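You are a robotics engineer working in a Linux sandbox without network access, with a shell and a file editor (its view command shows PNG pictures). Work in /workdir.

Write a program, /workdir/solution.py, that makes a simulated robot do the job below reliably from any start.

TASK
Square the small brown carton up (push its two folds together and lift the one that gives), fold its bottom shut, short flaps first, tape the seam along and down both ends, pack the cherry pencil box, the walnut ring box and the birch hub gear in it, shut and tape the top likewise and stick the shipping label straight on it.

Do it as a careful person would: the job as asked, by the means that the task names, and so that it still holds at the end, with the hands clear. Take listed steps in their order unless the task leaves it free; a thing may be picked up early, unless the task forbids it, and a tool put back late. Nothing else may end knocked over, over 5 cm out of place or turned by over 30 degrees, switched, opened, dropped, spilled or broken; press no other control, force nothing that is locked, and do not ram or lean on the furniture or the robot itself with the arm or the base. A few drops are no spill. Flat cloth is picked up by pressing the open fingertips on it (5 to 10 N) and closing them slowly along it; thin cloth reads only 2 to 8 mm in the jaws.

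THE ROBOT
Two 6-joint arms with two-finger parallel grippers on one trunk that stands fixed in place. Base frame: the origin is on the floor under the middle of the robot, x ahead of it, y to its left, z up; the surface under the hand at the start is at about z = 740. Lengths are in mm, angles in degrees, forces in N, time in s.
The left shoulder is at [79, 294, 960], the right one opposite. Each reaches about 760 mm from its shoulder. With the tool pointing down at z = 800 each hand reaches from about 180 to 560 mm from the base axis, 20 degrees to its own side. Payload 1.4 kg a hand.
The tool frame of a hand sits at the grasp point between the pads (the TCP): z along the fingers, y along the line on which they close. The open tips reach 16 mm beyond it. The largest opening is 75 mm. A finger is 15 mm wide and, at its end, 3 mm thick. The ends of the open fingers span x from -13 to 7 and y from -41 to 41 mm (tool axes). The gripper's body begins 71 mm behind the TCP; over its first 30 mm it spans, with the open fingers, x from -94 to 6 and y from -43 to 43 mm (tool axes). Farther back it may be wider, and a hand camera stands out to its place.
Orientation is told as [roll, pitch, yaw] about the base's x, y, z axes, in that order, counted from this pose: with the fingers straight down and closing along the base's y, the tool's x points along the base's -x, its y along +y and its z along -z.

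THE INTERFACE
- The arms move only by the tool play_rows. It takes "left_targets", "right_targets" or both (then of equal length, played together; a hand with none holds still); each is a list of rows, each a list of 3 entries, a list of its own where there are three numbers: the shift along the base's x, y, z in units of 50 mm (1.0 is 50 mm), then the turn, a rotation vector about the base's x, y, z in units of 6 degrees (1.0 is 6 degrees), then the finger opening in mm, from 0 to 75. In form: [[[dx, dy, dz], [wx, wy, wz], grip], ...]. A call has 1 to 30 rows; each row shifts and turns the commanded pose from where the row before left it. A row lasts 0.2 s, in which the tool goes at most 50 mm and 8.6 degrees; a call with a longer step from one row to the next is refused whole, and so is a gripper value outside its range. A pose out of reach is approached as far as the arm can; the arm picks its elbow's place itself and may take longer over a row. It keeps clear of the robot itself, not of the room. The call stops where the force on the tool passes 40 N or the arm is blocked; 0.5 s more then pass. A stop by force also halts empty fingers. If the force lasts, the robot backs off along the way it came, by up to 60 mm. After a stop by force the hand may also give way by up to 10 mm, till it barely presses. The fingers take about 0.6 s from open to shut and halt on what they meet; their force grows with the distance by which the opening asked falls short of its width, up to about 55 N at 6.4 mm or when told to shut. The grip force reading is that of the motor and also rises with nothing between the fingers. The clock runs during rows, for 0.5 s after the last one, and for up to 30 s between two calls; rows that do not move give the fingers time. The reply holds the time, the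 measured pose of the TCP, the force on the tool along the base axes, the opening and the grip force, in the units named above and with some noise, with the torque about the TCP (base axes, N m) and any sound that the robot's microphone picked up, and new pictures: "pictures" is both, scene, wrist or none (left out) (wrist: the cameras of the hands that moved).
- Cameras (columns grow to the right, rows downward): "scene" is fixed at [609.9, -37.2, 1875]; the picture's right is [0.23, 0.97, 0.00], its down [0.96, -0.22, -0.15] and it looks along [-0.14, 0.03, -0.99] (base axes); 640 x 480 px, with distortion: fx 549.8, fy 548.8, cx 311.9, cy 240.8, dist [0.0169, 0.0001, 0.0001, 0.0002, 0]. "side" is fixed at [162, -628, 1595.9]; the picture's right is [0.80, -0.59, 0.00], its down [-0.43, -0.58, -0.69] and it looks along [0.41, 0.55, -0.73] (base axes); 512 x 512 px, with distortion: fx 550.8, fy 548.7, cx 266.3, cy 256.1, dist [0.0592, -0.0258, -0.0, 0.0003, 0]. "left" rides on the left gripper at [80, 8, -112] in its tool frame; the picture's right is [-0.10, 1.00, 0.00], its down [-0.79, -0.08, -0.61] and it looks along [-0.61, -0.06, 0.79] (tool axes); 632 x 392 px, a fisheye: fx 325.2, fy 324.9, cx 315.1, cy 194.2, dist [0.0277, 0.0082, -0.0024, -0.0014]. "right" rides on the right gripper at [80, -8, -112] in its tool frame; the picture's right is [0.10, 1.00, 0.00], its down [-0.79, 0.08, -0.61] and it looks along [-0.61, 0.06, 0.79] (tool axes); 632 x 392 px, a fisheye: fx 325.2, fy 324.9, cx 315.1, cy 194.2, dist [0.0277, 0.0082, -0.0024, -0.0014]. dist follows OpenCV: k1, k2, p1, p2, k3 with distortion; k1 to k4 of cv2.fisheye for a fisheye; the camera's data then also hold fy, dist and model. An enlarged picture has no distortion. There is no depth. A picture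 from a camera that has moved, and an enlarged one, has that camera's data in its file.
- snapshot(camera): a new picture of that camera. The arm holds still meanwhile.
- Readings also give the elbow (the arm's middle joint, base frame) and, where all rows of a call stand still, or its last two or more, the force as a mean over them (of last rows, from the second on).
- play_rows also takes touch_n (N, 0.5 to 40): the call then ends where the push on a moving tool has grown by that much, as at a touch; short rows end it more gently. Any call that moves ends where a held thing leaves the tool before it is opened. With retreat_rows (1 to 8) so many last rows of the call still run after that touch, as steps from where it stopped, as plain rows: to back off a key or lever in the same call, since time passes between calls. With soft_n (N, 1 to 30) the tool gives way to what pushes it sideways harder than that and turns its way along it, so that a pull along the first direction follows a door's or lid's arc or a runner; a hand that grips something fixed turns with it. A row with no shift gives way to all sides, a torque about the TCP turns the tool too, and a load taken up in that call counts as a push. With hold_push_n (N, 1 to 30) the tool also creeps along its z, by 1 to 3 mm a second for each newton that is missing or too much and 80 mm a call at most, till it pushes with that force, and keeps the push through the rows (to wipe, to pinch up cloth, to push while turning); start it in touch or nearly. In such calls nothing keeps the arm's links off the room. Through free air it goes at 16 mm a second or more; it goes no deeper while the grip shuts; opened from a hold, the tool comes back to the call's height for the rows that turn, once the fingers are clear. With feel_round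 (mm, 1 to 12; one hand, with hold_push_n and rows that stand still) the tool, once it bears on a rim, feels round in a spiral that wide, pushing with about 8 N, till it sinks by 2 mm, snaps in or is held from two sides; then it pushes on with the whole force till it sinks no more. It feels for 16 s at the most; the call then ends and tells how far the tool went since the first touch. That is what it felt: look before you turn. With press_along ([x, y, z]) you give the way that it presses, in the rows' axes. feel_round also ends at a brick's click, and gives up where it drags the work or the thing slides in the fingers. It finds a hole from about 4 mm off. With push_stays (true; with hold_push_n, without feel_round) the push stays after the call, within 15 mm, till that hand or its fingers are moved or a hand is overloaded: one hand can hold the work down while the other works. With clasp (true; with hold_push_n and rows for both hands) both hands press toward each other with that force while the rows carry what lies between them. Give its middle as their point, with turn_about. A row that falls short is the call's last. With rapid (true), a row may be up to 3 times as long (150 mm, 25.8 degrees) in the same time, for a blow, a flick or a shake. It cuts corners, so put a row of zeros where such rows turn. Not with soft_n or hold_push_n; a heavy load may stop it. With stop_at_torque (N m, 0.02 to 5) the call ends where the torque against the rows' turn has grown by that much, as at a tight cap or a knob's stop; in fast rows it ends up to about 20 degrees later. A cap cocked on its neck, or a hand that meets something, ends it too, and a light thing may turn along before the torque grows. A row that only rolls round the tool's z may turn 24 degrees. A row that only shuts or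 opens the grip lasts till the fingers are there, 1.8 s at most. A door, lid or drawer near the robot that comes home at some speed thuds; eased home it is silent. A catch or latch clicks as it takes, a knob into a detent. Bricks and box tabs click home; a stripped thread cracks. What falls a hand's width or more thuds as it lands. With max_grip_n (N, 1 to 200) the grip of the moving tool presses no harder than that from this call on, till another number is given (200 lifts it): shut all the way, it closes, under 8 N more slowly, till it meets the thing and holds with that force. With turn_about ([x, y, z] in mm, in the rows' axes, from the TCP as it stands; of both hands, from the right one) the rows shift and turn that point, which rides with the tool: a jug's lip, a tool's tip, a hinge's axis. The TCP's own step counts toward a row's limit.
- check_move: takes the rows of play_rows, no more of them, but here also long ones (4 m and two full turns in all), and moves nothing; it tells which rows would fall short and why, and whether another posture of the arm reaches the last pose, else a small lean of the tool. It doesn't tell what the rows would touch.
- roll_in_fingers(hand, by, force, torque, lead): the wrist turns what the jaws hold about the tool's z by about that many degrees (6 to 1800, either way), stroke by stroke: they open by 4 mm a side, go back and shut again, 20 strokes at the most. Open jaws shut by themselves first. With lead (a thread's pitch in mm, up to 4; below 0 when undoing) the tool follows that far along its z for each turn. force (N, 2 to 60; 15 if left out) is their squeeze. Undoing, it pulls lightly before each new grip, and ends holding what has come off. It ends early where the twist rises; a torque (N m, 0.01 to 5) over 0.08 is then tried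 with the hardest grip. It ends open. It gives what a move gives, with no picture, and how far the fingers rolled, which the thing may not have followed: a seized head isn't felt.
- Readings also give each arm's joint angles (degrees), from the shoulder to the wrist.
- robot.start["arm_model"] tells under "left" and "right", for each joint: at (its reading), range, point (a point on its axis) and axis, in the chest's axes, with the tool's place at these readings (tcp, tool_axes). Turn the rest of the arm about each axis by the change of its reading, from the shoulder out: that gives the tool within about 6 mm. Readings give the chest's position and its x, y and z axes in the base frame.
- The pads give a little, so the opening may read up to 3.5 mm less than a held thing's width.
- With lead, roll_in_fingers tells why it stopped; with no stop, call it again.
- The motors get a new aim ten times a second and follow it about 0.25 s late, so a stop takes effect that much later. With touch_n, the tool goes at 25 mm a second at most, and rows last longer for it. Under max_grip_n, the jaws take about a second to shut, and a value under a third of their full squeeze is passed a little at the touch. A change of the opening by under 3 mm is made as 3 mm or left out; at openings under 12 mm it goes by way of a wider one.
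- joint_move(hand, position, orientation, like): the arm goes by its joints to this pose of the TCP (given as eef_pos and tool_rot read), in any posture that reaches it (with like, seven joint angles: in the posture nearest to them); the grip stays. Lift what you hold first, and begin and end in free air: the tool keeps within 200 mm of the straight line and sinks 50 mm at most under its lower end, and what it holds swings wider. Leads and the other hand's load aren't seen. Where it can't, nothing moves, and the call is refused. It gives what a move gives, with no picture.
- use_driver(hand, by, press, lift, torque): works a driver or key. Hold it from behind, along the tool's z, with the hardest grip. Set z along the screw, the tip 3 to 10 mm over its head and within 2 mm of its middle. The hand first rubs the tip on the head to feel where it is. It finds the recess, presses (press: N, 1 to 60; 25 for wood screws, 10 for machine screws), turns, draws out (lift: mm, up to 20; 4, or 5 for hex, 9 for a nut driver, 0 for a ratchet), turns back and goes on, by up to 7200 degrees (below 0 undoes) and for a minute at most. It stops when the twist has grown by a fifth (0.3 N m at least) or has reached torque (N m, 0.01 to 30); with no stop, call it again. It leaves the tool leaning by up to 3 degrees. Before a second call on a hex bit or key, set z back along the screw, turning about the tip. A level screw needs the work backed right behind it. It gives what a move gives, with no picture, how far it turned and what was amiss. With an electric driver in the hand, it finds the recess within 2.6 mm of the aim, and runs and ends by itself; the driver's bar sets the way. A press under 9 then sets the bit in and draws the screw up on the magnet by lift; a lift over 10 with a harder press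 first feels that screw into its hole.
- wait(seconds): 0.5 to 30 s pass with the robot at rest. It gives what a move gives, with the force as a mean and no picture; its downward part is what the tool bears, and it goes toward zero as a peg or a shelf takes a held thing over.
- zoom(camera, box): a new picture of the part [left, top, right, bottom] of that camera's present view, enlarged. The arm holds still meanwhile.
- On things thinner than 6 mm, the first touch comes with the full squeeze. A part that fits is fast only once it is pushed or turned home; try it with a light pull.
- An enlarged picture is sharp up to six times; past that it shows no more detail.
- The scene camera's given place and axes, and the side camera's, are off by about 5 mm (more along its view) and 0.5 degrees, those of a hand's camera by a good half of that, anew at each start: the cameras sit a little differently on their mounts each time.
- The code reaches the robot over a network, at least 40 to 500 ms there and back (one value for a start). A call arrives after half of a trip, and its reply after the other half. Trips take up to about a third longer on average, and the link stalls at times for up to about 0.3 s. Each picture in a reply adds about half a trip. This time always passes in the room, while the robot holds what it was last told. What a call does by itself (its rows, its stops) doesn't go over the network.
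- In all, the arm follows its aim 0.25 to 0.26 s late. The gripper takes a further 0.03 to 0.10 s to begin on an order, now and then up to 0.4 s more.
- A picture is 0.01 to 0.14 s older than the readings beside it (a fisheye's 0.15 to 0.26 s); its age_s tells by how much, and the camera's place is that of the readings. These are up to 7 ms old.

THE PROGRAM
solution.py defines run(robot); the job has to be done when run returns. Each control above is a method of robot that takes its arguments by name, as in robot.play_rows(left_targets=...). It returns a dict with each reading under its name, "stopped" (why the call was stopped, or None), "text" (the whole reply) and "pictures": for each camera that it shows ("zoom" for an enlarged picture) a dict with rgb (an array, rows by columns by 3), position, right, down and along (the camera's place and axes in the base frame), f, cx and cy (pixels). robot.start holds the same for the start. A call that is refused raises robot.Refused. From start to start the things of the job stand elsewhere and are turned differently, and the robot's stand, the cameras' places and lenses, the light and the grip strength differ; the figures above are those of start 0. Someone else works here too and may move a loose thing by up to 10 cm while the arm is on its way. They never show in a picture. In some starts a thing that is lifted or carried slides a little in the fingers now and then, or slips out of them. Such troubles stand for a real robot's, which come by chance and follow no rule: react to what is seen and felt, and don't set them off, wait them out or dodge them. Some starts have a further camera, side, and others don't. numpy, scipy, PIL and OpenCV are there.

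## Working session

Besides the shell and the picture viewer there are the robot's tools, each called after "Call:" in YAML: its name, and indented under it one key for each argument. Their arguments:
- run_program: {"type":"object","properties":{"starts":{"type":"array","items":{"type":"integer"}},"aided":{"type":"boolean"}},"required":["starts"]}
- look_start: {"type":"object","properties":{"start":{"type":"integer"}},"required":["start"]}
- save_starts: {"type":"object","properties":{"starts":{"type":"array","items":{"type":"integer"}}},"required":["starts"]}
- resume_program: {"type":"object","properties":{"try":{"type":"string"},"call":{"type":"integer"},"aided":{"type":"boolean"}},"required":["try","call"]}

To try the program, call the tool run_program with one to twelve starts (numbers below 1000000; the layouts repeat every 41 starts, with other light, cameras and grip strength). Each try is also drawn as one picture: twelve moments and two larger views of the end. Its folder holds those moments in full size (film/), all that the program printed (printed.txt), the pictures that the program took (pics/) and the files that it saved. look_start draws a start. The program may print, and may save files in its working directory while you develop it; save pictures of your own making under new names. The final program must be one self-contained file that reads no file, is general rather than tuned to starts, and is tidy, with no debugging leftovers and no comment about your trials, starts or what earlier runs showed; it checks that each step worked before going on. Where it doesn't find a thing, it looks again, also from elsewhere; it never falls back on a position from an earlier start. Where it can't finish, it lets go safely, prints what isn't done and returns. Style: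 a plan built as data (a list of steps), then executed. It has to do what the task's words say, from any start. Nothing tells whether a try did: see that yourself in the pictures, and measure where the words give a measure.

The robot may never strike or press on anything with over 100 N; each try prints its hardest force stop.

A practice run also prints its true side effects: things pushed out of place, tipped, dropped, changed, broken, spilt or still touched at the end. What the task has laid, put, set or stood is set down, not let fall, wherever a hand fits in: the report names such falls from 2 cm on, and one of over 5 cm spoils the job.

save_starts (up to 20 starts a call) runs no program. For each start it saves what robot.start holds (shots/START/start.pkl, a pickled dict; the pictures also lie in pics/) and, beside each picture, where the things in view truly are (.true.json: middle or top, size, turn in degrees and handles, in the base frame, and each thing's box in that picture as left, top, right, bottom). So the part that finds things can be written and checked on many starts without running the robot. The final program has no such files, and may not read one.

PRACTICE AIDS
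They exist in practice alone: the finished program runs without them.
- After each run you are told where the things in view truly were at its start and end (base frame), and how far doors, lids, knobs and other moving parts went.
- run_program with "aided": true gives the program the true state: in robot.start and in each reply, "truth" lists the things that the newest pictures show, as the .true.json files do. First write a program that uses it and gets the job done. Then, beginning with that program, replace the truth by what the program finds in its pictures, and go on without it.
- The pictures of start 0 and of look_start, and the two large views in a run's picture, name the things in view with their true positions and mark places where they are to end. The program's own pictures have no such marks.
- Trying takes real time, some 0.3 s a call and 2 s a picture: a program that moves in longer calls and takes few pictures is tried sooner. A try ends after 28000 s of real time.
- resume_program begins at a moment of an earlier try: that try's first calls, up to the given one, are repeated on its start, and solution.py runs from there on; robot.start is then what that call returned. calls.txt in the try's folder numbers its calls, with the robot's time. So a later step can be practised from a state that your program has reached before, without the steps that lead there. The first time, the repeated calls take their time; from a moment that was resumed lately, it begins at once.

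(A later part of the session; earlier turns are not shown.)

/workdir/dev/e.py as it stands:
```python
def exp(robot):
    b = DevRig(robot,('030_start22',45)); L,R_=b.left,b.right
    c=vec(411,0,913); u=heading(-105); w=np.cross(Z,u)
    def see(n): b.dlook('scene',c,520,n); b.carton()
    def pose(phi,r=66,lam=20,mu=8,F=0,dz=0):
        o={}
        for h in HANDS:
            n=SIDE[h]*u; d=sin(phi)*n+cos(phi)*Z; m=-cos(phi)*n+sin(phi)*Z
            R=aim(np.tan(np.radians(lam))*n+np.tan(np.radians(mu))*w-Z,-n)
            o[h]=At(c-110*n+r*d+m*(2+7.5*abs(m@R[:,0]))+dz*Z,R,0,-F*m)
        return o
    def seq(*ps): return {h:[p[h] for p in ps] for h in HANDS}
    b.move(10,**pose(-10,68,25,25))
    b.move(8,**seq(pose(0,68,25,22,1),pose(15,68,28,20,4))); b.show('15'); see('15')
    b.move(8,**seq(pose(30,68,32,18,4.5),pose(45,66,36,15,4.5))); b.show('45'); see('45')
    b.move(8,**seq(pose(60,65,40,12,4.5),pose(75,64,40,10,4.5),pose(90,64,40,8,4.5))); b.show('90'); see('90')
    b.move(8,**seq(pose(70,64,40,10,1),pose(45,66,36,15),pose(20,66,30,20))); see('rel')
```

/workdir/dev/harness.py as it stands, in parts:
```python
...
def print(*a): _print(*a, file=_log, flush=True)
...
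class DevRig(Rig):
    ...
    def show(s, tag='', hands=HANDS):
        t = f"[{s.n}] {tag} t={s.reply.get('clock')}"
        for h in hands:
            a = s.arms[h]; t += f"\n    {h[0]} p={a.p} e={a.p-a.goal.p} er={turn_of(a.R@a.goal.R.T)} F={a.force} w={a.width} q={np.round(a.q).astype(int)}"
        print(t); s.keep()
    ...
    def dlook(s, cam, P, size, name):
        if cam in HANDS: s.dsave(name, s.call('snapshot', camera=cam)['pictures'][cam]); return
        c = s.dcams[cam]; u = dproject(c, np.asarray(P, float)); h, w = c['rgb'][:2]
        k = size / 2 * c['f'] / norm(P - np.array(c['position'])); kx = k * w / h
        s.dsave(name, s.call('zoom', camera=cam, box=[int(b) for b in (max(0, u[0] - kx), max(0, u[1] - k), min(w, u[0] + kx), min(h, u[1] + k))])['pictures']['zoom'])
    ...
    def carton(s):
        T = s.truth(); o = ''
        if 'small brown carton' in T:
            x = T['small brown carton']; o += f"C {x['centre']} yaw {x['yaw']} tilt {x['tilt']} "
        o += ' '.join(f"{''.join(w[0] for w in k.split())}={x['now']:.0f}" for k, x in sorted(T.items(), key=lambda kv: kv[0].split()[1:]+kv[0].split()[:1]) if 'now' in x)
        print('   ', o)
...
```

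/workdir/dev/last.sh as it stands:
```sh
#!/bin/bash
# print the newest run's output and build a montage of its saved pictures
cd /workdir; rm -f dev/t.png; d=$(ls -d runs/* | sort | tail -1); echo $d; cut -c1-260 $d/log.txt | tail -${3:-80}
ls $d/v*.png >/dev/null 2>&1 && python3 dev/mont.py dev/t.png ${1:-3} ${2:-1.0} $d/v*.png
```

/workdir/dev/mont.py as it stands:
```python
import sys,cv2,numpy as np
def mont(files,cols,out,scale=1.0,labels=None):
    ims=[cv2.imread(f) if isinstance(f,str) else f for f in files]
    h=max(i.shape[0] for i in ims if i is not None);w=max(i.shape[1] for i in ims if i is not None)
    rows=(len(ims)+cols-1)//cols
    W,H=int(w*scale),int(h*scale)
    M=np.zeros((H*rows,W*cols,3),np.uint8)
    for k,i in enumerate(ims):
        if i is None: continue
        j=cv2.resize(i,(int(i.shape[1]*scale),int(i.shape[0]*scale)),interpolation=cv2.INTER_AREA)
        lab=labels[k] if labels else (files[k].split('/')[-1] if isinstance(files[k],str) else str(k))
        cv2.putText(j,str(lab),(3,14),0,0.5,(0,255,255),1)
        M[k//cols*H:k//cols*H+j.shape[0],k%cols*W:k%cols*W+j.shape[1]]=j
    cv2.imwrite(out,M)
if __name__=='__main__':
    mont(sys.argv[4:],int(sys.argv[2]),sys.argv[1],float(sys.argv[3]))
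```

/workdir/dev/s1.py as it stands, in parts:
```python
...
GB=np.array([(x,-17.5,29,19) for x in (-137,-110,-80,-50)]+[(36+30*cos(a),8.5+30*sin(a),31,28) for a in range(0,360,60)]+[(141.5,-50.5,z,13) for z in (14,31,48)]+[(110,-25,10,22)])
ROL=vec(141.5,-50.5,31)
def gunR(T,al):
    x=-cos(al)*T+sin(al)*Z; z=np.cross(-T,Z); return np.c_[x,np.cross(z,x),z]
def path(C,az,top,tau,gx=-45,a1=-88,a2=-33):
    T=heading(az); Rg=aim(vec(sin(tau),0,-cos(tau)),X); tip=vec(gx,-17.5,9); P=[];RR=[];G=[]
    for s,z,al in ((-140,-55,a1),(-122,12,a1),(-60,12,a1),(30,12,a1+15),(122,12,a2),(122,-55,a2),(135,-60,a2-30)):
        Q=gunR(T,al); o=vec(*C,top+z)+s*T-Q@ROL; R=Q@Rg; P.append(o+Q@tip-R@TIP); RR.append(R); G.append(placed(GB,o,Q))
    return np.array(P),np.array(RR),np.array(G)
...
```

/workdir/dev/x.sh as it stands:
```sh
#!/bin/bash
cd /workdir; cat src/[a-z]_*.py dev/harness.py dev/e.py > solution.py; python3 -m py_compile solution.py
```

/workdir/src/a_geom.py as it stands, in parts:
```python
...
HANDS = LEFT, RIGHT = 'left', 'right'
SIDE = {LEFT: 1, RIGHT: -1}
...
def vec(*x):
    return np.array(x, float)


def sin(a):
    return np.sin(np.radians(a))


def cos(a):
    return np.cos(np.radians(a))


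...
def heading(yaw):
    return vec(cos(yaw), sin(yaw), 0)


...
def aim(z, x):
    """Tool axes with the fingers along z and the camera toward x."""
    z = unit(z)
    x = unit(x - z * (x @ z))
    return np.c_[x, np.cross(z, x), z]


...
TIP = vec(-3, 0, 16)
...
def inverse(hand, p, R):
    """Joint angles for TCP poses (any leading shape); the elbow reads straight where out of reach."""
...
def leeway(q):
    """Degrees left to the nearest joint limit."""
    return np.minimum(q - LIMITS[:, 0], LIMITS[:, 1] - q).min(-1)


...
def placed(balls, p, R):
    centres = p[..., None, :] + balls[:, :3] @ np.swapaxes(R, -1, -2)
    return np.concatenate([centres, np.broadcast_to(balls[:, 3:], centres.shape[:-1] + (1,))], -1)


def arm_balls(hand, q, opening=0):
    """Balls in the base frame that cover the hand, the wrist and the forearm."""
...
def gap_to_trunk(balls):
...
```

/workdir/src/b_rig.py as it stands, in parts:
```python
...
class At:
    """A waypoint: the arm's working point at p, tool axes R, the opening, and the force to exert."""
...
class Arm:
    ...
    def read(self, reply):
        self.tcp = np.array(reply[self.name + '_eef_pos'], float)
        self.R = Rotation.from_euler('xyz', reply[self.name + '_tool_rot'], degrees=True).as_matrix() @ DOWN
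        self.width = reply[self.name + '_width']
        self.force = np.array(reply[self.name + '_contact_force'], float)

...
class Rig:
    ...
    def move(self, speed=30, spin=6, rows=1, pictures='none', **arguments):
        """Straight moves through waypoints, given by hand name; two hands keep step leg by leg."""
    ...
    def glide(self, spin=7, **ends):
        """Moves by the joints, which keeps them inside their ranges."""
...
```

Call:
resume_program:
  try: "030_start22"
  call: 45
  aided: true

```text
start 22: the program ran to its end; ended at 88 s after 9 calls; force stops 0; side effects: none; picture: runs/031_start22/film.png
truly, at the start (base frame, mm): small brown carton middle [445.0, 52.0, 742.0], turned -90.0 degrees; cherry pencil box middle [417.0, 385.0, 757.0], turned -13.0 degrees; small brown carton inside top [400.0, 52.0, 818.0], turned -90.0 degrees; walnut ring box middle [461.0, 268.0, 760.0], turned 17.0 degrees; birch hub gear middle [591.0, 228.0, 754.0], turned -50.0 degrees; shipping label middle [590.0, -333.0, 815.0], turned -90.0 degrees; small brown carton back bottom flap middle [356.0, -98.0, 751.0], turned to 0.0 degrees (shut 90.0, open 0.0); small brown carton right bottom flap middle [360.0, -133.0, 744.0], turned to -0.0 degrees (shut 90.0, open 0.0); small brown carton front bottom flap middle [356.0, 52.0, 742.0], turned to 0.0 degrees (shut 90.0, open 0.0); small brown carton back wall middle [445.0, -98.0, 751.0], turned to 178.0 degrees (shut 90.0, open 0.0); small brown carton left bottom flap middle [360.0, 87.0, 748.0], turned to 0.0 degrees (shut 90.0, open 0.0); small brown carton right wall middle [445.0, -133.0, 744.0], turned to 2.0 degrees (shut 90.0, open 0.0); small brown carton left wall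 middle [445.0, 87.0, 748.0], turned to 2.0 degrees (shut 90.0, open 0.0); small brown carton back top flap middle [534.0, -98.0, 751.0], turned to 0.0 degrees (shut 90.0, open 0.0); small brown carton right top flap middle [530.0, -133.0, 744.0], turned to -0.0 degrees (shut 90.0, open 0.0); small brown carton front top flap middle [534.0, 52.0, 742.0], turned to 0.0 degrees (shut 90.0, open 0.0)
truly, at the end (base frame, mm): small brown carton middle [340.0, 23.0, 866.0], turned -106.0 degrees; cherry pencil box middle [417.0, 385.0, 757.0], turned -13.0 degrees; small brown carton inside top [414.0, 2.0, 911.0], turned -106.0 degrees; walnut ring box middle [461.0, 268.0, 760.0], turned 17.0 degrees; birch hub gear middle [591.0, 228.0, 754.0], turned -50.0 degrees; shipping label middle [590.0, -333.0, 815.0], turned -90.0 degrees; small brown carton left bottom flap middle [436.0, 81.0, 937.0], turned to 50.7 degrees (shut 90.0, open 0.0); small brown carton right bottom flap middle [392.0, -77.0, 937.0], turned to 52.2 degrees (shut 90.0, open 0.0); small brown carton left wall middle [444.0, 110.0, 866.0], turned to 89.6 degrees (shut 90.0, open 0.0); small brown carton right wall middle [384.0, -106.0, 866.0], turned to 89.6 degrees (shut 90.0, open 0.0); small brown carton front bottom flap middle [340.0, 23.0, 955.0], turned to 0.2 degrees (shut 90.0, open 0.0); small brown carton back bottom flap middle [493.0, -20.0, 955.0], turned to -7.8 degrees (shut 90.0, open 0.0); small brown carton back wall middle [488.0, -19.0, 866.0], turned to 90.4 degrees (shut 90.0, open 0.0); small brown carton left top flap middle [444.0, 111.0, 782.0], turned to -1.3 degrees (shut 90.0, open 0.0); small brown carton right top flap middle [384.0, -105.0, 782.0], turned to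 1.3 degrees (shut 90.0, open 0.0); small brown carton front top flap middle [340.0, 23.0, 778.0], turned to -0.3 degrees (shut 90.0, open 0.0)
truly, parts that move: small brown carton back bottom flap turns from 90 (shut) to 0 (open) degrees: 0 at the start, -7.8 to 0 on the way, -7.8 at the end; small brown carton right bottom flap turns from 90 (shut) to 0 (open) degrees: -0 at the start, -0 to 100.4 on the way, 52.2 at the end; small brown carton front bottom flap turns from 90 (shut) to 0 (open) degrees: 0 at the start, 0 to 0.2 on the way, 0.2 at the end; small brown carton back wall turns from 90 (shut) to 0 (open) degrees: 178 at the start, 86.8 to 178 on the way, 90.4 at the end; small brown carton left bottom flap turns from 90 (shut) to 0 (open) degrees: 0 at the start, 0 to 98.4 on the way, 50.7 at the end; small brown carton right wall turns from 90 (shut) to 0 (open) degrees: 2 at the start, 2 to 93.2 on the way, 89.6 at the end; small brown carton left wall turns from 90 (shut) to 0 (open) degrees: 2 at the start, 2 to 93.2 on the way, 89.6 at the end; small brown carton back top flap turns from 90 (shut) to 0 (open) degrees: 0 at the start, 0 to 0.9 on the way, 0.9 at the end
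```

```bash
cd /workdir; dev/last.sh 4 0.6
```

```text
runs/031_start22
[47] 15 t=79.2
    l p=[437.7  93.4 978.3] e=[ 0.9 -3.  -2.4] er=[-0.6  0.6  0.2] F=[-3.   5.2 -2.1] w=0.0 q=[ 24  12  91  53  67 -81]
    r p=[387.  -92.1 978.5] e=[ 1.9  4.3 -2.2] er=[ 0.3 -0.1  0.7] F=[-3.4 -5.3 -0.6] w=0.0 q=[ 35  -1 107  41  87 -44]
    C [339.0, 23.0, 866.0] yaw -106.0 tilt 90 bbf=-8 fbf=0 lbf=10 rbf=12 ftf=0 ltf=-1 rtf=1 bw=90 lw=90 rw=90
[49] 45 t=81.7
    l p=[433.5  71.8 957. ] e=[ 5.5  8.3 -5.1] er=[ 1.7 -0.2  1.5] F=[-3.5  6.8  0.4] w=0.0 q=[ 24  17  90  52  58 -79]
    r p=[388.2 -71.7 952.1] e=[ -5.8  -8.2 -10. ] er=[-2.2  2.1 -0.4] F=[-1.1 -3.7  4.8] w=0.0 q=[ 33   3 109  33  77 -42]
    C [339.0, 23.0, 866.0] yaw -106.0 tilt 90 bbf=-8 fbf=0 lbf=40 rbf=42 ftf=0 ltf=-1 rtf=1 bw=90 lw=90 rw=90
[51] 90 t=84.2
    l p=[423.2  46.2 916.9] e=[ 0.3  1.8 -2.8] er=[0.6 0.4 0.3] F=[-3.8  1.9  3.5] w=0.0 q=[ 25  25  89  51  52 -78]
    r p=[398.5 -48.5 914.2] e=[-0.6 -4.1 -5.6] er=[-0.8  0.9 -0.1] F=[ 0.6 -0.1  5.6] w=0.0 q=[ 31   9 112  24  69 -40]
    C [340.0, 23.0, 866.0] yaw -106.0 tilt 90 bbf=-8 fbf=0 lbf=98 rbf=100 ftf=-1 ltf=-1 rtf=1 bw=90 lw=90 rw=90
    C [340.0, 23.0, 866.0] yaw -106.0 tilt 90 bbf=-8 fbf=0 lbf=51 rbf=52 ftf=-0 ltf=-1 rtf=1 bw=90 lw=90 rw=90
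```

View /workdir/dev/t.png

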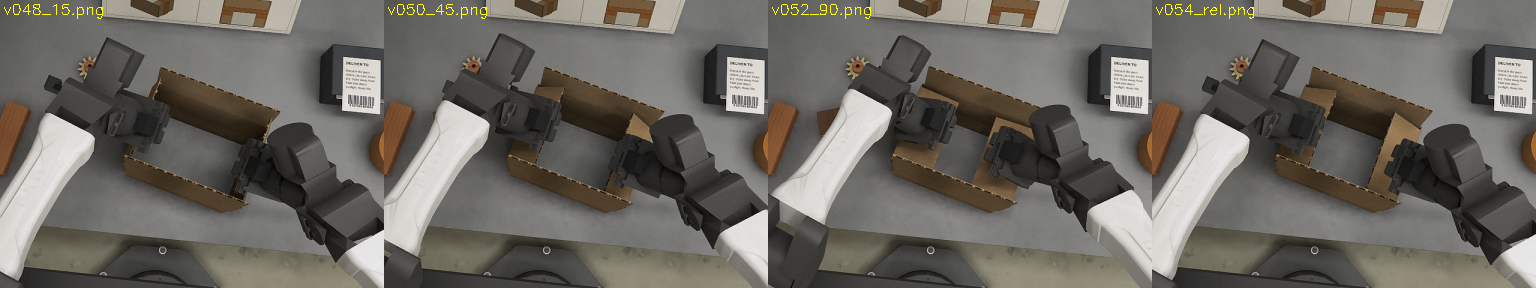

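```bash
cd /workdir
python3 - <<'EOF'
s=open('dev/e.py').read()
s=s[:s.index("    b.move(10,**pose(-10")].replace("('030_start22',45)","('031_start22',51)")
s+='''    b.move(8,**seq(pose(105,64,35,6,3.5),pose(120,64,28,5,3.5))); b.show('120'); see('120')
    b.move(10,**seq(pose(90,64,40,8,1),pose(45,66,36,15))); see('rel')
    b.move(10,**seq(pose(90,64,40,8,2),pose(120,64,28,5,3.5),pose(135,64,22,5,3.5))); b.show('135'); see('135')
    b.move(10,**seq(pose(120,64,28,5,2),pose(90,64,40,8,1),pose(55,66,36,15))); see('rel')
    b.move(10,**seq(pose(90,64,40,8,1),pose(120,64,28,5,3),pose(135,64,22,5,3.5),pose(150,64,15,4,3.5))); b.show('150'); see('150')
    b.move(10,**seq(pose(135,64,22,5,2),pose(120,64,28,5,1),pose(90,64,40,8),pose(55,66,36,15))); see('rel')
'''
open('dev/e.py','w').write(s)
EOF
dev/x.sh; python3 dev/dry.py
```

```text
line 13: l n=5 lee=35(J4) trunk=146 table=147 dq=2 | r n=5 lee=54(J4) trunk=136 table=147 dq=2 | arms=22
line 14: l n=9 lee=36(J4) trunk=140 table=155 dq=3 | r n=9 lee=55(J4) trunk=132 table=155 dq=3 | arms=31
line 15: l n=11 lee=35(J4) trunk=141 table=133 dq=3 | r n=11 lee=50(J4) trunk=133 table=133 dq=3 | arms=17
line 16: l n=10 lee=35(J4) trunk=140 table=140 dq=3 | r n=10 lee=52(J4) trunk=133 table=140 dq=3 | arms=20
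line 17: l n=12 lee=33(J4) trunk=141 table=122 dq=3 | r n=12 lee=44(J4) trunk=133 table=122 dq=3 | arms=12
line 18: l n=12 lee=34(J4) trunk=140 table=128 dq=3 | r n=12 lee=47(J4) trunk=133 table=128 dq=3 | arms=15
```

Call:
resume_program:
  try: "031_start22"
  call: 51
  aided: true

```text
start 22: the program ran to its end; ended at 103 s after 12 calls; force stops 0; side effects: none; picture: runs/032_start22/film.png
truly, at the start (base frame, mm): small brown carton middle [445.0, 52.0, 742.0], turned -90.0 degrees; cherry pencil box middle [417.0, 385.0, 757.0], turned -13.0 degrees; small brown carton inside top [400.0, 52.0, 818.0], turned -90.0 degrees; walnut ring box middle [461.0, 268.0, 760.0], turned 17.0 degrees; birch hub gear middle [591.0, 228.0, 754.0], turned -50.0 degrees; shipping label middle [590.0, -333.0, 815.0], turned -90.0 degrees; small brown carton back bottom flap middle [356.0, -98.0, 751.0], turned to 0.0 degrees (shut 90.0, open 0.0); small brown carton right bottom flap middle [360.0, -133.0, 744.0], turned to -0.0 degrees (shut 90.0, open 0.0); small brown carton front bottom flap middle [356.0, 52.0, 742.0], turned to 0.0 degrees (shut 90.0, open 0.0); small brown carton back wall middle [445.0, -98.0, 751.0], turned to 178.0 degrees (shut 90.0, open 0.0); small brown carton left bottom flap middle [360.0, 87.0, 748.0], turned to 0.0 degrees (shut 90.0, open 0.0); small brown carton right wall middle [445.0, -133.0, 744.0], turned to 2.0 degrees (shut 90.0, open 0.0); small brown carton left wall middle [445.0, 87.0, 748.0], turned to 2.0 degrees (shut 90.0, open 0.0); small brown carton back top flap middle [534.0, -98.0, 751.0], turned to 0.0 degrees (shut 90.0, open 0.0); small brown carton right top flap middle [530.0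, -133.0, 744.0], turned to -0.0 degrees (shut 90.0, open 0.0); small brown carton front top flap middle [534.0, 52.0, 742.0], turned to 0.0 degrees (shut 90.0, open 0.0)
truly, at the end (base frame, mm): small brown carton middle [342.0, 24.0, 866.0], turned -106.0 degrees; cherry pencil box middle [417.0, 385.0, 757.0], turned -13.0 degrees; small brown carton inside top [416.0, 3.0, 911.0], turned -106.0 degrees; walnut ring box middle [461.0, 268.0, 760.0], turned 17.0 degrees; birch hub gear middle [591.0, 228.0, 754.0], turned -50.0 degrees; shipping label middle [590.0, -333.0, 815.0], turned -90.0 degrees; small brown carton left bottom flap middle [435.0, 73.0, 914.0], turned to 88.6 degrees (shut 90.0, open 0.0); small brown carton right bottom flap middle [396.0, -69.0, 914.0], turned to 89.3 degrees (shut 90.0, open 0.0); small brown carton left wall middle [446.0, 110.0, 866.0], turned to 88.9 degrees (shut 90.0, open 0.0); small brown carton right wall middle [385.0, -106.0, 866.0], turned to 88.9 degrees (shut 90.0, open 0.0); small brown carton front bottom flap middle [342.0, 24.0, 955.0], turned to 0.2 degrees (shut 90.0, open 0.0); small brown carton back bottom flap middle [494.0, -21.0, 955.0], turned to -7.9 degrees (shut 90.0, open 0.0); small brown carton back wall middle [489.0, -20.0, 866.0], turned to 91.1 degrees (shut 90.0, open 0.0); small brown carton left top flap middle [446.0, 110.0, 782.0], turned to -1.3 degrees (shut 90.0, open 0.0); small brown carton right top flap middle [385.0, -105.0, 782.0], turned to 1.3 degrees (shut 90.0, open 0.0); small brown carton front top flap middle [341.0, 24.0, 778.0], turned to -0.5 degrees (shut 90.0, open 0.0)
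truly, parts that move: small brown carton back bottom flap turns from 90 (shut) to 0 (open) degrees: 0 at the start, -7.9 to 0 on the way, -7.9 at the end; small brown carton right bottom flap turns from 90 (shut) to 0 (open) degrees: -0 at the start, -0 to 163.6 on the way, 89.3 at the end; small brown carton front bottom flap turns from 90 (shut) to 0 (open) degrees: 0 at the start, 0 to 0.2 on the way, 0.2 at the end; small brown carton back wall turns from 90 (shut) to 0 (open) degrees: 178 at the start, 86.8 to 178 on the way, 91.1 at the end; small brown carton left bottom flap turns from 90 (shut) to 0 (open) degrees: 0 at the start, 0 to 161.9 on the way, 88.6 at the end; small brown carton right wall turns from 90 (shut) to 0 (open) degrees: 2 at the start, 2 to 93.2 on the way, 88.9 at the end; small brown carton left wall turns from 90 (shut) to 0 (open) degrees: 2 at the start, 2 to 93.2 on the way, 88.9 at the end; small brown carton back top flap turns from 90 (shut) to 0 (open) degrees: 0 at the start, 0 to 0.9 on the way, 0.9 at the end
```

```bash
cd /workdir; dev/last.sh 3 0.6
```

```text
runs/032_start22
[52] 120 t=86.1
    l p=[421.3  50.2 885. ] e=[-2.8  1.5 -3.2] er=[0.2 1.  0.2] F=[-5.4  2.   0.7] w=0.0 q=[ 29  30  85  53  64 -75]
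    r p=[396.5 -49.2 885.5] e=[-1.4 -0.5 -2.8] er=[-0.2  0.5  0.4] F=[-2.9 -0.6  2. ] w=0.0 q=[ 34  18 103  34  76 -39]
    C [340.0, 23.0, 866.0] yaw -106.0 tilt 90 bbf=-8 fbf=0 lbf=130 rbf=130 ftf=-1 ltf=-1 rtf=1 bw=90 lw=90 rw=90
    C [341.0, 24.0, 866.0] yaw -105.0 tilt 90 bbf=-8 fbf=0 lbf=69 rbf=68 ftf=-1 ltf=-1 rtf=1 bw=91 lw=89 rw=89
[56] 135 t=92.3
    l p=[424.3  58.3 871. ] e=[-1.8  1.8 -3. ] er=[0.1 0.9 0.2] F=[-0.3 -1.3  3.2] w=0.0 q=[ 30  31  86  53  70 -74]
    r p=[393.8 -58.1 869.7] e=[-2.1 -1.6 -4.3] er=[-0.5  1.   0.1] F=[-2.9 -1.5  1.3] w=0.0 q=[ 35  21 100  38  80 -39]
    C [341.0, 24.0, 866.0] yaw -106.0 tilt 90 bbf=-8 fbf=0 lbf=146 rbf=147 ftf=-1 ltf=-1 rtf=1 bw=91 lw=89 rw=89
    C [342.0, 24.0, 866.0] yaw -106.0 tilt 90 bbf=-8 fbf=0 lbf=78 rbf=78 ftf=-1 ltf=-1 rtf=1 bw=91 lw=89 rw=89
[60] 150 t=99.0
    l p=[426.9  71.5 858.8] e=[-2.2  3.9 -3.4] er=[0.5 0.9 0.3] F=[-4.7  1.8  0.3] w=0.0 q=[ 32  33  84  55  77 -73]
    r p=[390.3 -72.4 858.4] e=[-2.6 -4.8 -3.8] er=[-0.5  0.9  0.2] F=[-3.9 -1.3  0.7] w=0.0 q=[ 36  26  96  44  84 -39]
    C [342.0, 24.0, 866.0] yaw -106.0 tilt 90 bbf=-8 fbf=0 lbf=162 rbf=164 ftf=-0 ltf=-1 rtf=1 bw=91 lw=89 rw=89
    C [342.0, 24.0, 866.0] yaw -106.0 tilt 90 bbf=-8 fbf=0 lbf=89 rbf=89 ftf=-0 ltf=-1 rtf=1 bw=91 lw=89 rw=89
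```

View /workdir/dev/t.png

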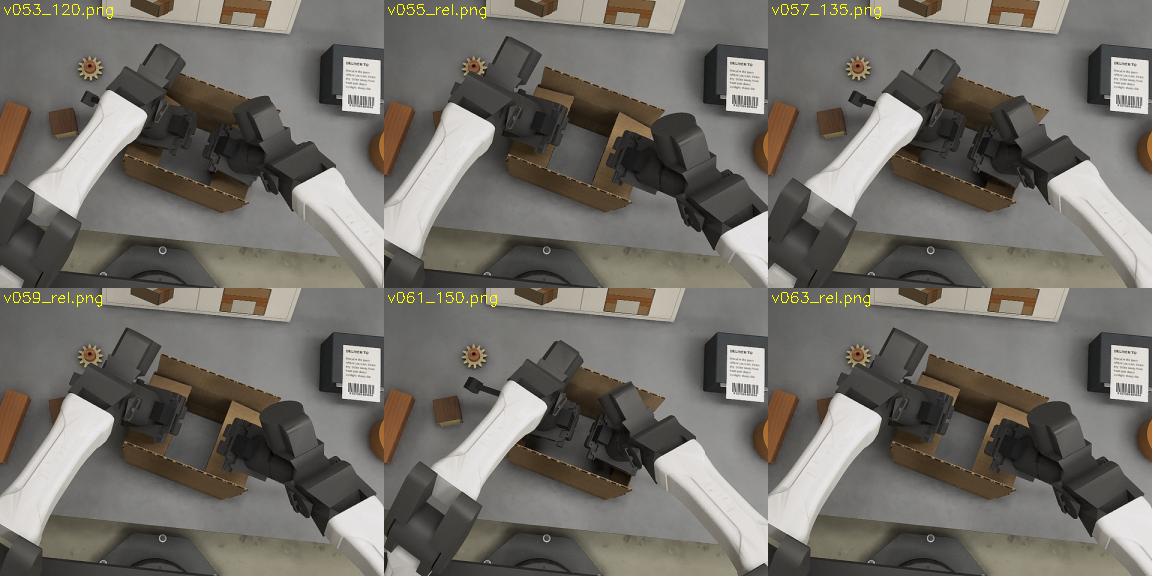

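```bash
cd /workdir
cat > dev/s4.py <<'EOF'
import sys; sys.path.insert(0,'/workdir/dev')
from s1 import *
import itertools
def lee(h,p,R,op=0):
    p=np.asarray(p); R=np.asarray(R); q=inverse(h,p-R@TIP,R); return min(leeway(q).min(), gap_to_trunk(arm_balls(h,q,op)).min()/2)
def tp(C,az,top,tau,gx=-45,ae=-95):
    T=heading(az); Rg=aim(vec(sin(tau),0,-cos(tau)),X); tip=vec(gx,-17.5,9); P=[];RR=[];G=[]
    for s,z,al in ((-140,-55,-88),(-122,12,-88),(0,12,-88),(122,12,-88),(170,-50,ae)):
        Q=gunR(T,al); o=vec(*C,top+z)+s*T-Q@ROL; R=Q@Rg; P.append(o+Q@tip); RR.append(R); G.append(placed(GB,o,Q))
    return np.array(P),np.array(RR),np.array(G)
def tape(C,yaw):
    best=-99
    for tau in (10,20):
        r=[]
        for top in (917,844):
            P,R,G=tp(C,yaw+180,top,tau); r+=[lee(RIGHT,P,R,22),gap_to_trunk(G).min()/2]
        best=max(best,min(r))
    return best
def shorts(C,yaw):
    u=heading(yaw); w=np.cross(Z,u); out=99
    for H in (913,840):
      for h in HANDS:
        n=SIDE[h]*u
        for phi,lam,mus in ((-15,25,(0,15,30,45)),(45,36,(0,10,20,30)),(90,40,(0,10,20)),(135,22,(-5,0,5,10))):
            out=min(out,max(lee(h,vec(*C,H)-110*n+66*(sin(phi)*n+cos(phi)*Z),aim(np.tan(np.radians(lam))*n+np.tan(np.radians(mu))*w-Z,-n)) for mu in mus))
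    return out
def longs(C,yaw):
    u=heading(yaw); w=np.cross(Z,u); out=99
    for H in (917,844):
      for h in HANDS:
        n=-SIDE[h]*w
        out=min(out,max(min(lee(h,vec(*C,H)-75*n+66*(sin(phi)*n+cos(phi)*Z),aim(np.tan(np.radians(lam))*n+np.tan(np.radians(mu))*u-Z,-n if h==RIGHT else -u)) for phi in (-15,45,90)) for lam in ((10,20,30) if h==LEFT else (30,45,55)) for mu in (-30,-15,0,15,30,45,55)))
    return out
if __name__=='__main__':
  for yaw in (-105,-90,-75,-60,-50,-40,-30):
    print('yaw',yaw)
    for cx in (380,410,440,470):
        print('  ',cx,' | '.join('%3.0f %3.0f %3.0f'%(tape((cx,cy),yaw),shorts((cx,cy),yaw),longs((cx,cy),yaw)) for cy in (-90,-60,-30,0,30,60)))
EOF
python3 dev/s4.py
```

```text
yaw -105
   380  20  43 -25 |  22  45 -21 |  13  41 -17 |  12  37 -19 |  -9  32 -22 | -21  29 -25
   410  24  42 -36 |  24  43 -32 |  15  39 -29 |  14  36 -31 |  -9  32 -33 | -20  27 -36
   440  27  37 -48 |  24  39 -44 |  18  37 -42 |  16  34 -43 | -11  30 -46 | -21  26 -48
   470  30  31 -61 |  22  34 -57 |  21  36 -55 |  10  33 -56 | -14  29 -58 | -24  25 -61
yaw -90
   380  21  38  19 |  23  44  27 |  25  49  28 |  28  53  26 |  23  49  22 |  20  44  17
   410  25  38 -11 |  27  43  -8 |  29  48   6 |  32  52  14 |  24  48  11 |  23  43   7
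   440  30  37 -22 |  32  42 -19 |  34  47 -16 |  30  49 -14 |  27  47 -13 |  26  42 -12
   470  36  37 -33 |  37  41 -30 |  37  45 -27 |  32  46 -25 |  30  45 -24 |  18  41 -23
yaw -75
   380  27  23  39 |  28  29  41 |  29  32  41 |  31  37  42 |  34  41  40 |  38  45  38
   410  33  22  40 |  33  27  45 |  35  32  43 |  37  36  41 |  39  39  39 |  37  43  37
   440  39  22  23 |  39  26  30 |  41  30  35 |  43  34  38 |  44  37  36 |  39  39  32
   470  45  21 -10 |  46  25  -6 |  47  29  12 |  49  33  18 |  42  36  21 |  43  34  22
yaw -60
   380  37   6  38 |  38  11  42 |  39  17  47 |  40  21  49 |  40  25  48 |  40  29  45
   410  40   5  42 |  44  10  50 |  45  15  53 |  46  20  50 |  48  24  48 |  48  27  45
   440  44   4  53 |  49   9  53 |  52  14  52 |  53  18  49 |  55  22  47 |  53  25  44
   470  48   3  40 |  54   7  45 |  59  12  49 |  60  17  49 |  57  21  46 |  49  20  44
yaw -50
   380  31  -7  39 |  36  -1  41 |  39   4  47 |  39   9  51 |  39  14  51 |  39  18  49
   410  35  -8  47 |  39  -3  50 |  45   2  52 |  47   7  53 |  47  12  52 |  47  16  50
   440  39 -10  53 |  43  -5  55 |  49  -0  57 |  54   5  57 |  57   9  54 |  57  14  51
   470  43 -11  55 |  48  -7  58 |  53  -2  59 |  59   3  56 |  58   7  53 |  55  -7  51
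yaw -40
   380  27 -17  45 |  31 -13  49 |  31  -9  52 |  31  -4  52 |  31   1  52 |  31   5  51
   410  31 -21  49 |  35 -16  51 |  40 -11  54 |  45  -7  56 |  46  -2  53 |  46   2  50
   440  35 -22  54 |  39 -18  55 |  44 -13  56 |  49  -9  58 |  55  -4  56 |  53  -0  54
   470  40 -24  55 |  44 -19  58 |  48 -15  60 |  48 -16  62 |  47 -16  59 |  49 -17  56
yaw -30
   380  24 -27  48 |  24 -26  50 |  24 -21  51 |  24 -17  53 |  24 -13  51 |  24  -9  49
   410  29 -32  51 |  32 -28  52 |  36 -24  54 |  39 -20  54 |  39 -15  54 |  39 -16  53
   440  33 -36  51 |  36 -31  53 |  40 -26  55 |  44 -25  58 |  41 -25  55 |  46 -26  52
   470  32 -37  57 |  32 -36  58 |  36 -36  60 |  40 -36  61 |  43 -37  59 |  45 -38  59
```

```bash
cd /workdir
cat > dev/e.py <<'EOF'
def tan(a): return np.tan(np.radians(a))
def exp(robot):
    b = DevRig(robot,('031_start22',51)); L,R_=b.left,b.right
    def see(n): b.dlook('scene',vec(420,10,913),480,n); b.carton()
    def pose(phi,r=66,lam=20,mu=8,F=0,t=1,dz=0):
        o={}; c=vec(411,0,913)+t*vec(9,15,0); u=heading(-105+35*t); w=np.cross(Z,u)
        for h in HANDS:
            n=SIDE[h]*u; d=sin(phi)*n+cos(phi)*Z; m=-cos(phi)*n+sin(phi)*Z
            R=aim(tan(lam)*n+tan(mu)*w-Z,-n)
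            o[h]=At(c-110*n+r*d+m*(2+7.5*abs(m@R[:,0]))+dz*Z,R,0,-F*m)
        return o
    def seq(*ps): return {h:[p[h] for p in ps] for h in HANDS}
    b.move(6,3,**seq(*[pose(90,64,40,8,3.5,t) for t in (.25,.5,.75,1)])); b.show('rot'); see('rot')
    b.move(10,**seq(pose(70,64,40,10,1),pose(45,66,36,15),pose(20,75,30,20),pose(0,110,30,25))); see('rel')
    def lpose(phi,r=66,F=0):
        o={}; c=vec(420,15,917); u=heading(-70); w=np.cross(Z,u)
        for h in HANDS:
            n=-SIDE[h]*w; d=sin(phi)*n+cos(phi)*Z; m=-cos(phi)*n+sin(phi)*Z
            R=aim(tan(45)*n-tan(20)*u-Z,-n) if h==RIGHT else aim(tan(22)*n+tan(40)*u-Z,-u)
            o[h]=At(c-77*n-SIDE[h]*12*u+r*d+m*(2+7.5*abs(m@R[:,0])+3*abs(m@R[:,1])),R,0,-F*m)
        return o
    b.glide(**lpose(-20,110)); b.move(15,**lpose(-30,75)); b.move(10,**lpose(-12,68)); b.show('at'); see('at')
    b.move(8,**seq(lpose(0,68,2),lpose(15,68,7))); b.show('15'); see('15')
    b.move(8,**seq(lpose(30,68,8),lpose(45,67,8))); b.show('45'); see('45')
EOF
dev/x.sh; python3 dev/dry.py
```

```text
line 12: l n=12 lee=41(J4) trunk=134 table=178 dq=4 | r n=12 lee=31(J4) trunk=136 table=178 dq=4 | arms=56
line 13: l n=15 lee=43(J4) trunk=128 table=184 dq=2 | r n=15 lee=28(J4) trunk=138 table=184 dq=2 | arms=60
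line 21: l n=17 lee=-17(J4) trunk=129 table=290 dq=7 | r n=17 lee=31(J4) trunk=121 table=274 dq=11 | arms=96
line 21: l n=9 lee=-19(J4) trunk=158 table=268 dq=11 | r n=9 lee=47(J3) trunk=112 table=235 dq=1 | arms=182
line 21: l n=5 lee=-12(J4) trunk=169 table=255 dq=12 | r n=5 lee=48(J3) trunk=113 table=235 dq=1 | arms=173
line 22: l n=6 lee=-9(J4) trunk=164 table=242 dq=13 | r n=6 lee=53(J3) trunk=120 table=240 dq=1 | arms=127
line 23: l n=6 lee=7(J4) trunk=154 table=227 dq=6 | r n=6 lee=59(J3) trunk=130 table=224 dq=1 | arms=64
```

```bash
cd /workdir; python3 - <<'EOF'
s=open('dev/e.py').read()
s=s.replace("aim(tan(22)*n+tan(40)*u-Z,-u)","aim(tan(12+phi/6)*n+tan(45)*u-Z,-u)").replace("-SIDE[h]*12*u","-(45+SIDE[h]*12)*u")
open('dev/e.py','w').write(s)
EOF
dev/x.sh; python3 dev/dry.py
```

```text
line 12: l n=12 lee=41(J4) trunk=134 table=178 dq=4 | r n=12 lee=31(J4) trunk=136 table=178 dq=4 | arms=56
line 13: l n=15 lee=43(J4) trunk=128 table=184 dq=2 | r n=15 lee=28(J4) trunk=138 table=184 dq=2 | arms=60
line 21: l n=11 lee=15(J4) trunk=130 table=276 dq=7 | r n=11 lee=31(J4) trunk=127 table=271 dq=11 | arms=97
line 21: l n=3 lee=20(J4) trunk=151 table=237 dq=6 | r n=3 lee=52(J3) trunk=118 table=235 dq=3 | arms=214
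line 21: l n=3 lee=29(J4) trunk=149 table=238 dq=1 | r n=3 lee=53(J3) trunk=120 table=236 dq=2 | arms=176
line 22: l n=5 lee=27(J4) trunk=147 table=242 dq=1 | r n=5 lee=58(J3) trunk=128 table=241 dq=2 | arms=126
line 23: l n=6 lee=28(J4) trunk=145 table=227 dq=1 | r n=6 lee=63(J3) trunk=131 table=224 dq=1 | arms=64
```

Call:
resume_program:
  try: "031_start22"
  call: 51
  aided: true

```text
start 22: the program ran to its end; ended at 105 s after 12 calls; force stops 0; side effects: order carton left bottom is still touched; order carton front bottom is still touched; picture: runs/033_start22/film.png
truly, at the start (base frame, mm): small brown carton middle [445.0, 52.0, 742.0], turned -90.0 degrees; cherry pencil box middle [417.0, 385.0, 757.0], turned -13.0 degrees; small brown carton inside top [400.0, 52.0, 818.0], turned -90.0 degrees; walnut ring box middle [461.0, 268.0, 760.0], turned 17.0 degrees; birch hub gear middle [591.0, 228.0, 754.0], turned -50.0 degrees; shipping label middle [590.0, -333.0, 815.0], turned -90.0 degrees; small brown carton back bottom flap middle [356.0, -98.0, 751.0], turned to 0.0 degrees (shut 90.0, open 0.0); small brown carton right bottom flap middle [360.0, -133.0, 744.0], turned to -0.0 degrees (shut 90.0, open 0.0); small brown carton front bottom flap middle [356.0, 52.0, 742.0], turned to 0.0 degrees (shut 90.0, open 0.0); small brown carton back wall middle [445.0, -98.0, 751.0], turned to 178.0 degrees (shut 90.0, open 0.0); small brown carton left bottom flap middle [360.0, 87.0, 748.0], turned to 0.0 degrees (shut 90.0, open 0.0); small brown carton right wall middle [445.0, -133.0, 744.0], turned to 2.0 degrees (shut 90.0, open 0.0); small brown carton left wall middle [445.0, 87.0, 748.0], turned to 2.0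 degrees (shut 90.0, open 0.0); small brown carton back top flap middle [534.0, -98.0, 751.0], turned to 0.0 degrees (shut 90.0, open 0.0); small brown carton right top flap middle [530.0, -133.0, 744.0], turned to -0.0 degrees (shut 90.0, open 0.0); small brown carton front top flap middle [534.0, 52.0, 742.0], turned to 0.0 degrees (shut 90.0, open 0.0)
truly, at the end (base frame, mm): small brown carton middle [396.0, 34.0, 866.0], turned -86.0 degrees; cherry pencil box middle [417.0, 385.0, 757.0], turned -13.0 degrees; small brown carton inside top [472.0, 39.0, 911.0], turned -86.0 degrees; walnut ring box middle [461.0, 268.0, 760.0], turned 17.0 degrees; shipping label middle [590.0, -333.0, 815.0], turned -90.0 degrees; small brown carton front bottom flap middle [395.0, 34.0, 955.0], turned to -0.2 degrees (shut 90.0, open 0.0); small brown carton left bottom flap middle [466.0, 114.0, 933.0], turned to 58.5 degrees (shut 90.0, open 0.0); small brown carton right bottom flap middle [479.0, -46.0, 936.0], turned to 54.3 degrees (shut 90.0, open 0.0); small brown carton left wall middle [466.0, 146.0, 866.0], turned to 86.9 degrees (shut 90.0, open 0.0); small brown carton right wall middle [479.0, -77.0, 866.0], turned to 86.9 degrees (shut 90.0, open 0.0); small brown carton back bottom flap middle [557.0, 36.0, 954.0], turned to -12.0 degrees (shut 90.0, open 0.0); small brown carton front top flap middle [396.0, 34.0, 778.0], turned to 0.2 degrees (shut 90.0, open 0.0); small brown carton back wall middle [549.0, 36.0, 866.0], turned to 93.1 degrees (shut 90.0, open 0.0); small brown carton left top flap middle [466.0, 147.0, 782.0], turned to -1.3 degrees (shut 90.0, open 0.0); small brown carton right top flap middle [479.0, -76.0, 782.0], turned to 1.3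 degrees (shut 90.0, open 0.0); small brown carton back top flap middle [549.0, 36.0, 778.0], turned to 0.7 degrees (shut 90.0, open 0.0)
truly, parts that move: small brown carton back bottom flap turns from 90 (shut) to 0 (open) degrees: 0 at the start, -12.9 to 0 on the way, -12 at the end; small brown carton right bottom flap turns from 90 (shut) to 0 (open) degrees: -0 at the start, -0 to 100.4 on the way, 54.3 at the end; small brown carton front bottom flap turns from 90 (shut) to 0 (open) degrees: 0 at the start, -2.3 to 0.2 on the way, -0.2 at the end; small brown carton back wall turns from 90 (shut) to 0 (open) degrees: 178 at the start, 90.2 to 178 on the way, 93.1 at the end; small brown carton left bottom flap turns from 90 (shut) to 0 (open) degrees: 0 at the start, 0 to 104.8 on the way, 58.5 at the end; small brown carton right wall turns from 90 (shut) to 0 (open) degrees: 2 at the start, 2 to 89.8 on the way, 86.9 at the end; small brown carton left wall turns from 90 (shut) to 0 (open) degrees: 2 at the start, 2 to 89.8 on the way, 86.9 at the end; small brown carton back top flap turns from 90 (shut) to 0 (open) degrees: 0 at the start, 0 to 2.1 on the way, 0.7 at the end
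```

```bash
cd /workdir; dev/last.sh 3 0.7
```

```text
runs/033_start22
[52] rot t=87.4
    l p=[406.3  56.5 920.9] e=[ 2.  -1.7  1.1] er=[-0.3 -0.2 -0.6] F=[ 4.7 -0.4  2.8] w=0.0 q=[ 30   8 114  22  71 -37]
    r p=[432.2 -32.  913.2] e=[-3.6 -3.7 -6.6] er=[-1.   1.5 -0.8] F=[-6.  -0.7  1.4] w=0.0 q=[ 26  32  79  57  51 -83]
    C [334.0, 24.0, 866.0] yaw -100.0 tilt 90 bbf=-13 fbf=-2 lbf=105 rbf=97 btf=0 ltf=-1 rtf=1 bw=93 lw=87 rw=87
    C [333.0, 24.0, 866.0] yaw -98.0 tilt 90 bbf=-12 fbf=-2 lbf=58 rbf=54 ftf=1 ltf=-1 rtf=1 bw=94 lw=86 rw=86
[58] at t=99.7
    l p=[494.1 102.7 978.9] e=[ 3.2  1.2 -3.5] er=[0.1 0.1 0.1] F=[7.4 0.6 1.9] w=0.0 q=[ 13  31  68  59  49 -45]
    r p=[313.8  10.2 980.1] e=[-1.4 -1.8 -1.7] er=[-0.2  0.3 -0.2] F=[-3.7 -2.7 -0.8] w=0.0 q=[ 51  -6 119  21  98  36]
    C [333.0, 24.0, 866.0] yaw -98.0 tilt 90 bbf=-12 fbf=-2 lbf=58 rbf=54 btf=0 ftf=1 ltf=-1 bw=94 lw=86 rw=86
[60] 15 t=101.9
    l p=[421.1  82.  974.6] e=[-41.7  -9.2  -9.9] er=[-0.3 11.1 -1.3] F=[ 5.7 -0.4  0.4] w=0.0 q=[ 14  28  72  61  47 -42]
    r p=[368.7  24.9 993.4] e=[21.6  1.3  9.1] er=[ 2.  -3.7 -2.8] F=[-3.3 -2.7 -0.8] w=0.0 q=[ 48   0 112  21  96  33]
    C [370.0, 37.0, 874.0] yaw -103.0 tilt 93 bbf=-12 fbf=-1 lbf=58 rbf=54 ftf=1 ltf=-1 rtf=1 bw=94 lw=86 rw=86
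[62] 45 t=104.2
    l p=[398.7  78.8 952.1] e=[-35.   -1.9 -17.8] er=[ 1.4 10.2 -0.8] F=[6.5 1.6 2.2] w=0.0 q=[ 16  26  80  58  46 -39]
    r p=[389.4  24.5 951.2] e=[ 10.6 -10.6 -15.5] er=[-2.2 -0.3 -2.5] F=[-4.7 -3.  -0.4] w=0.0 q=[ 45   7 109  17  94  32]
    C [395.0, 34.0, 866.0] yaw -87.0 tilt 90 bbf=-12 fbf=-0 lbf=58 rbf=54 ftf=0 ltf=-1 rtf=1 bw=93 lw=87 rw=87
```

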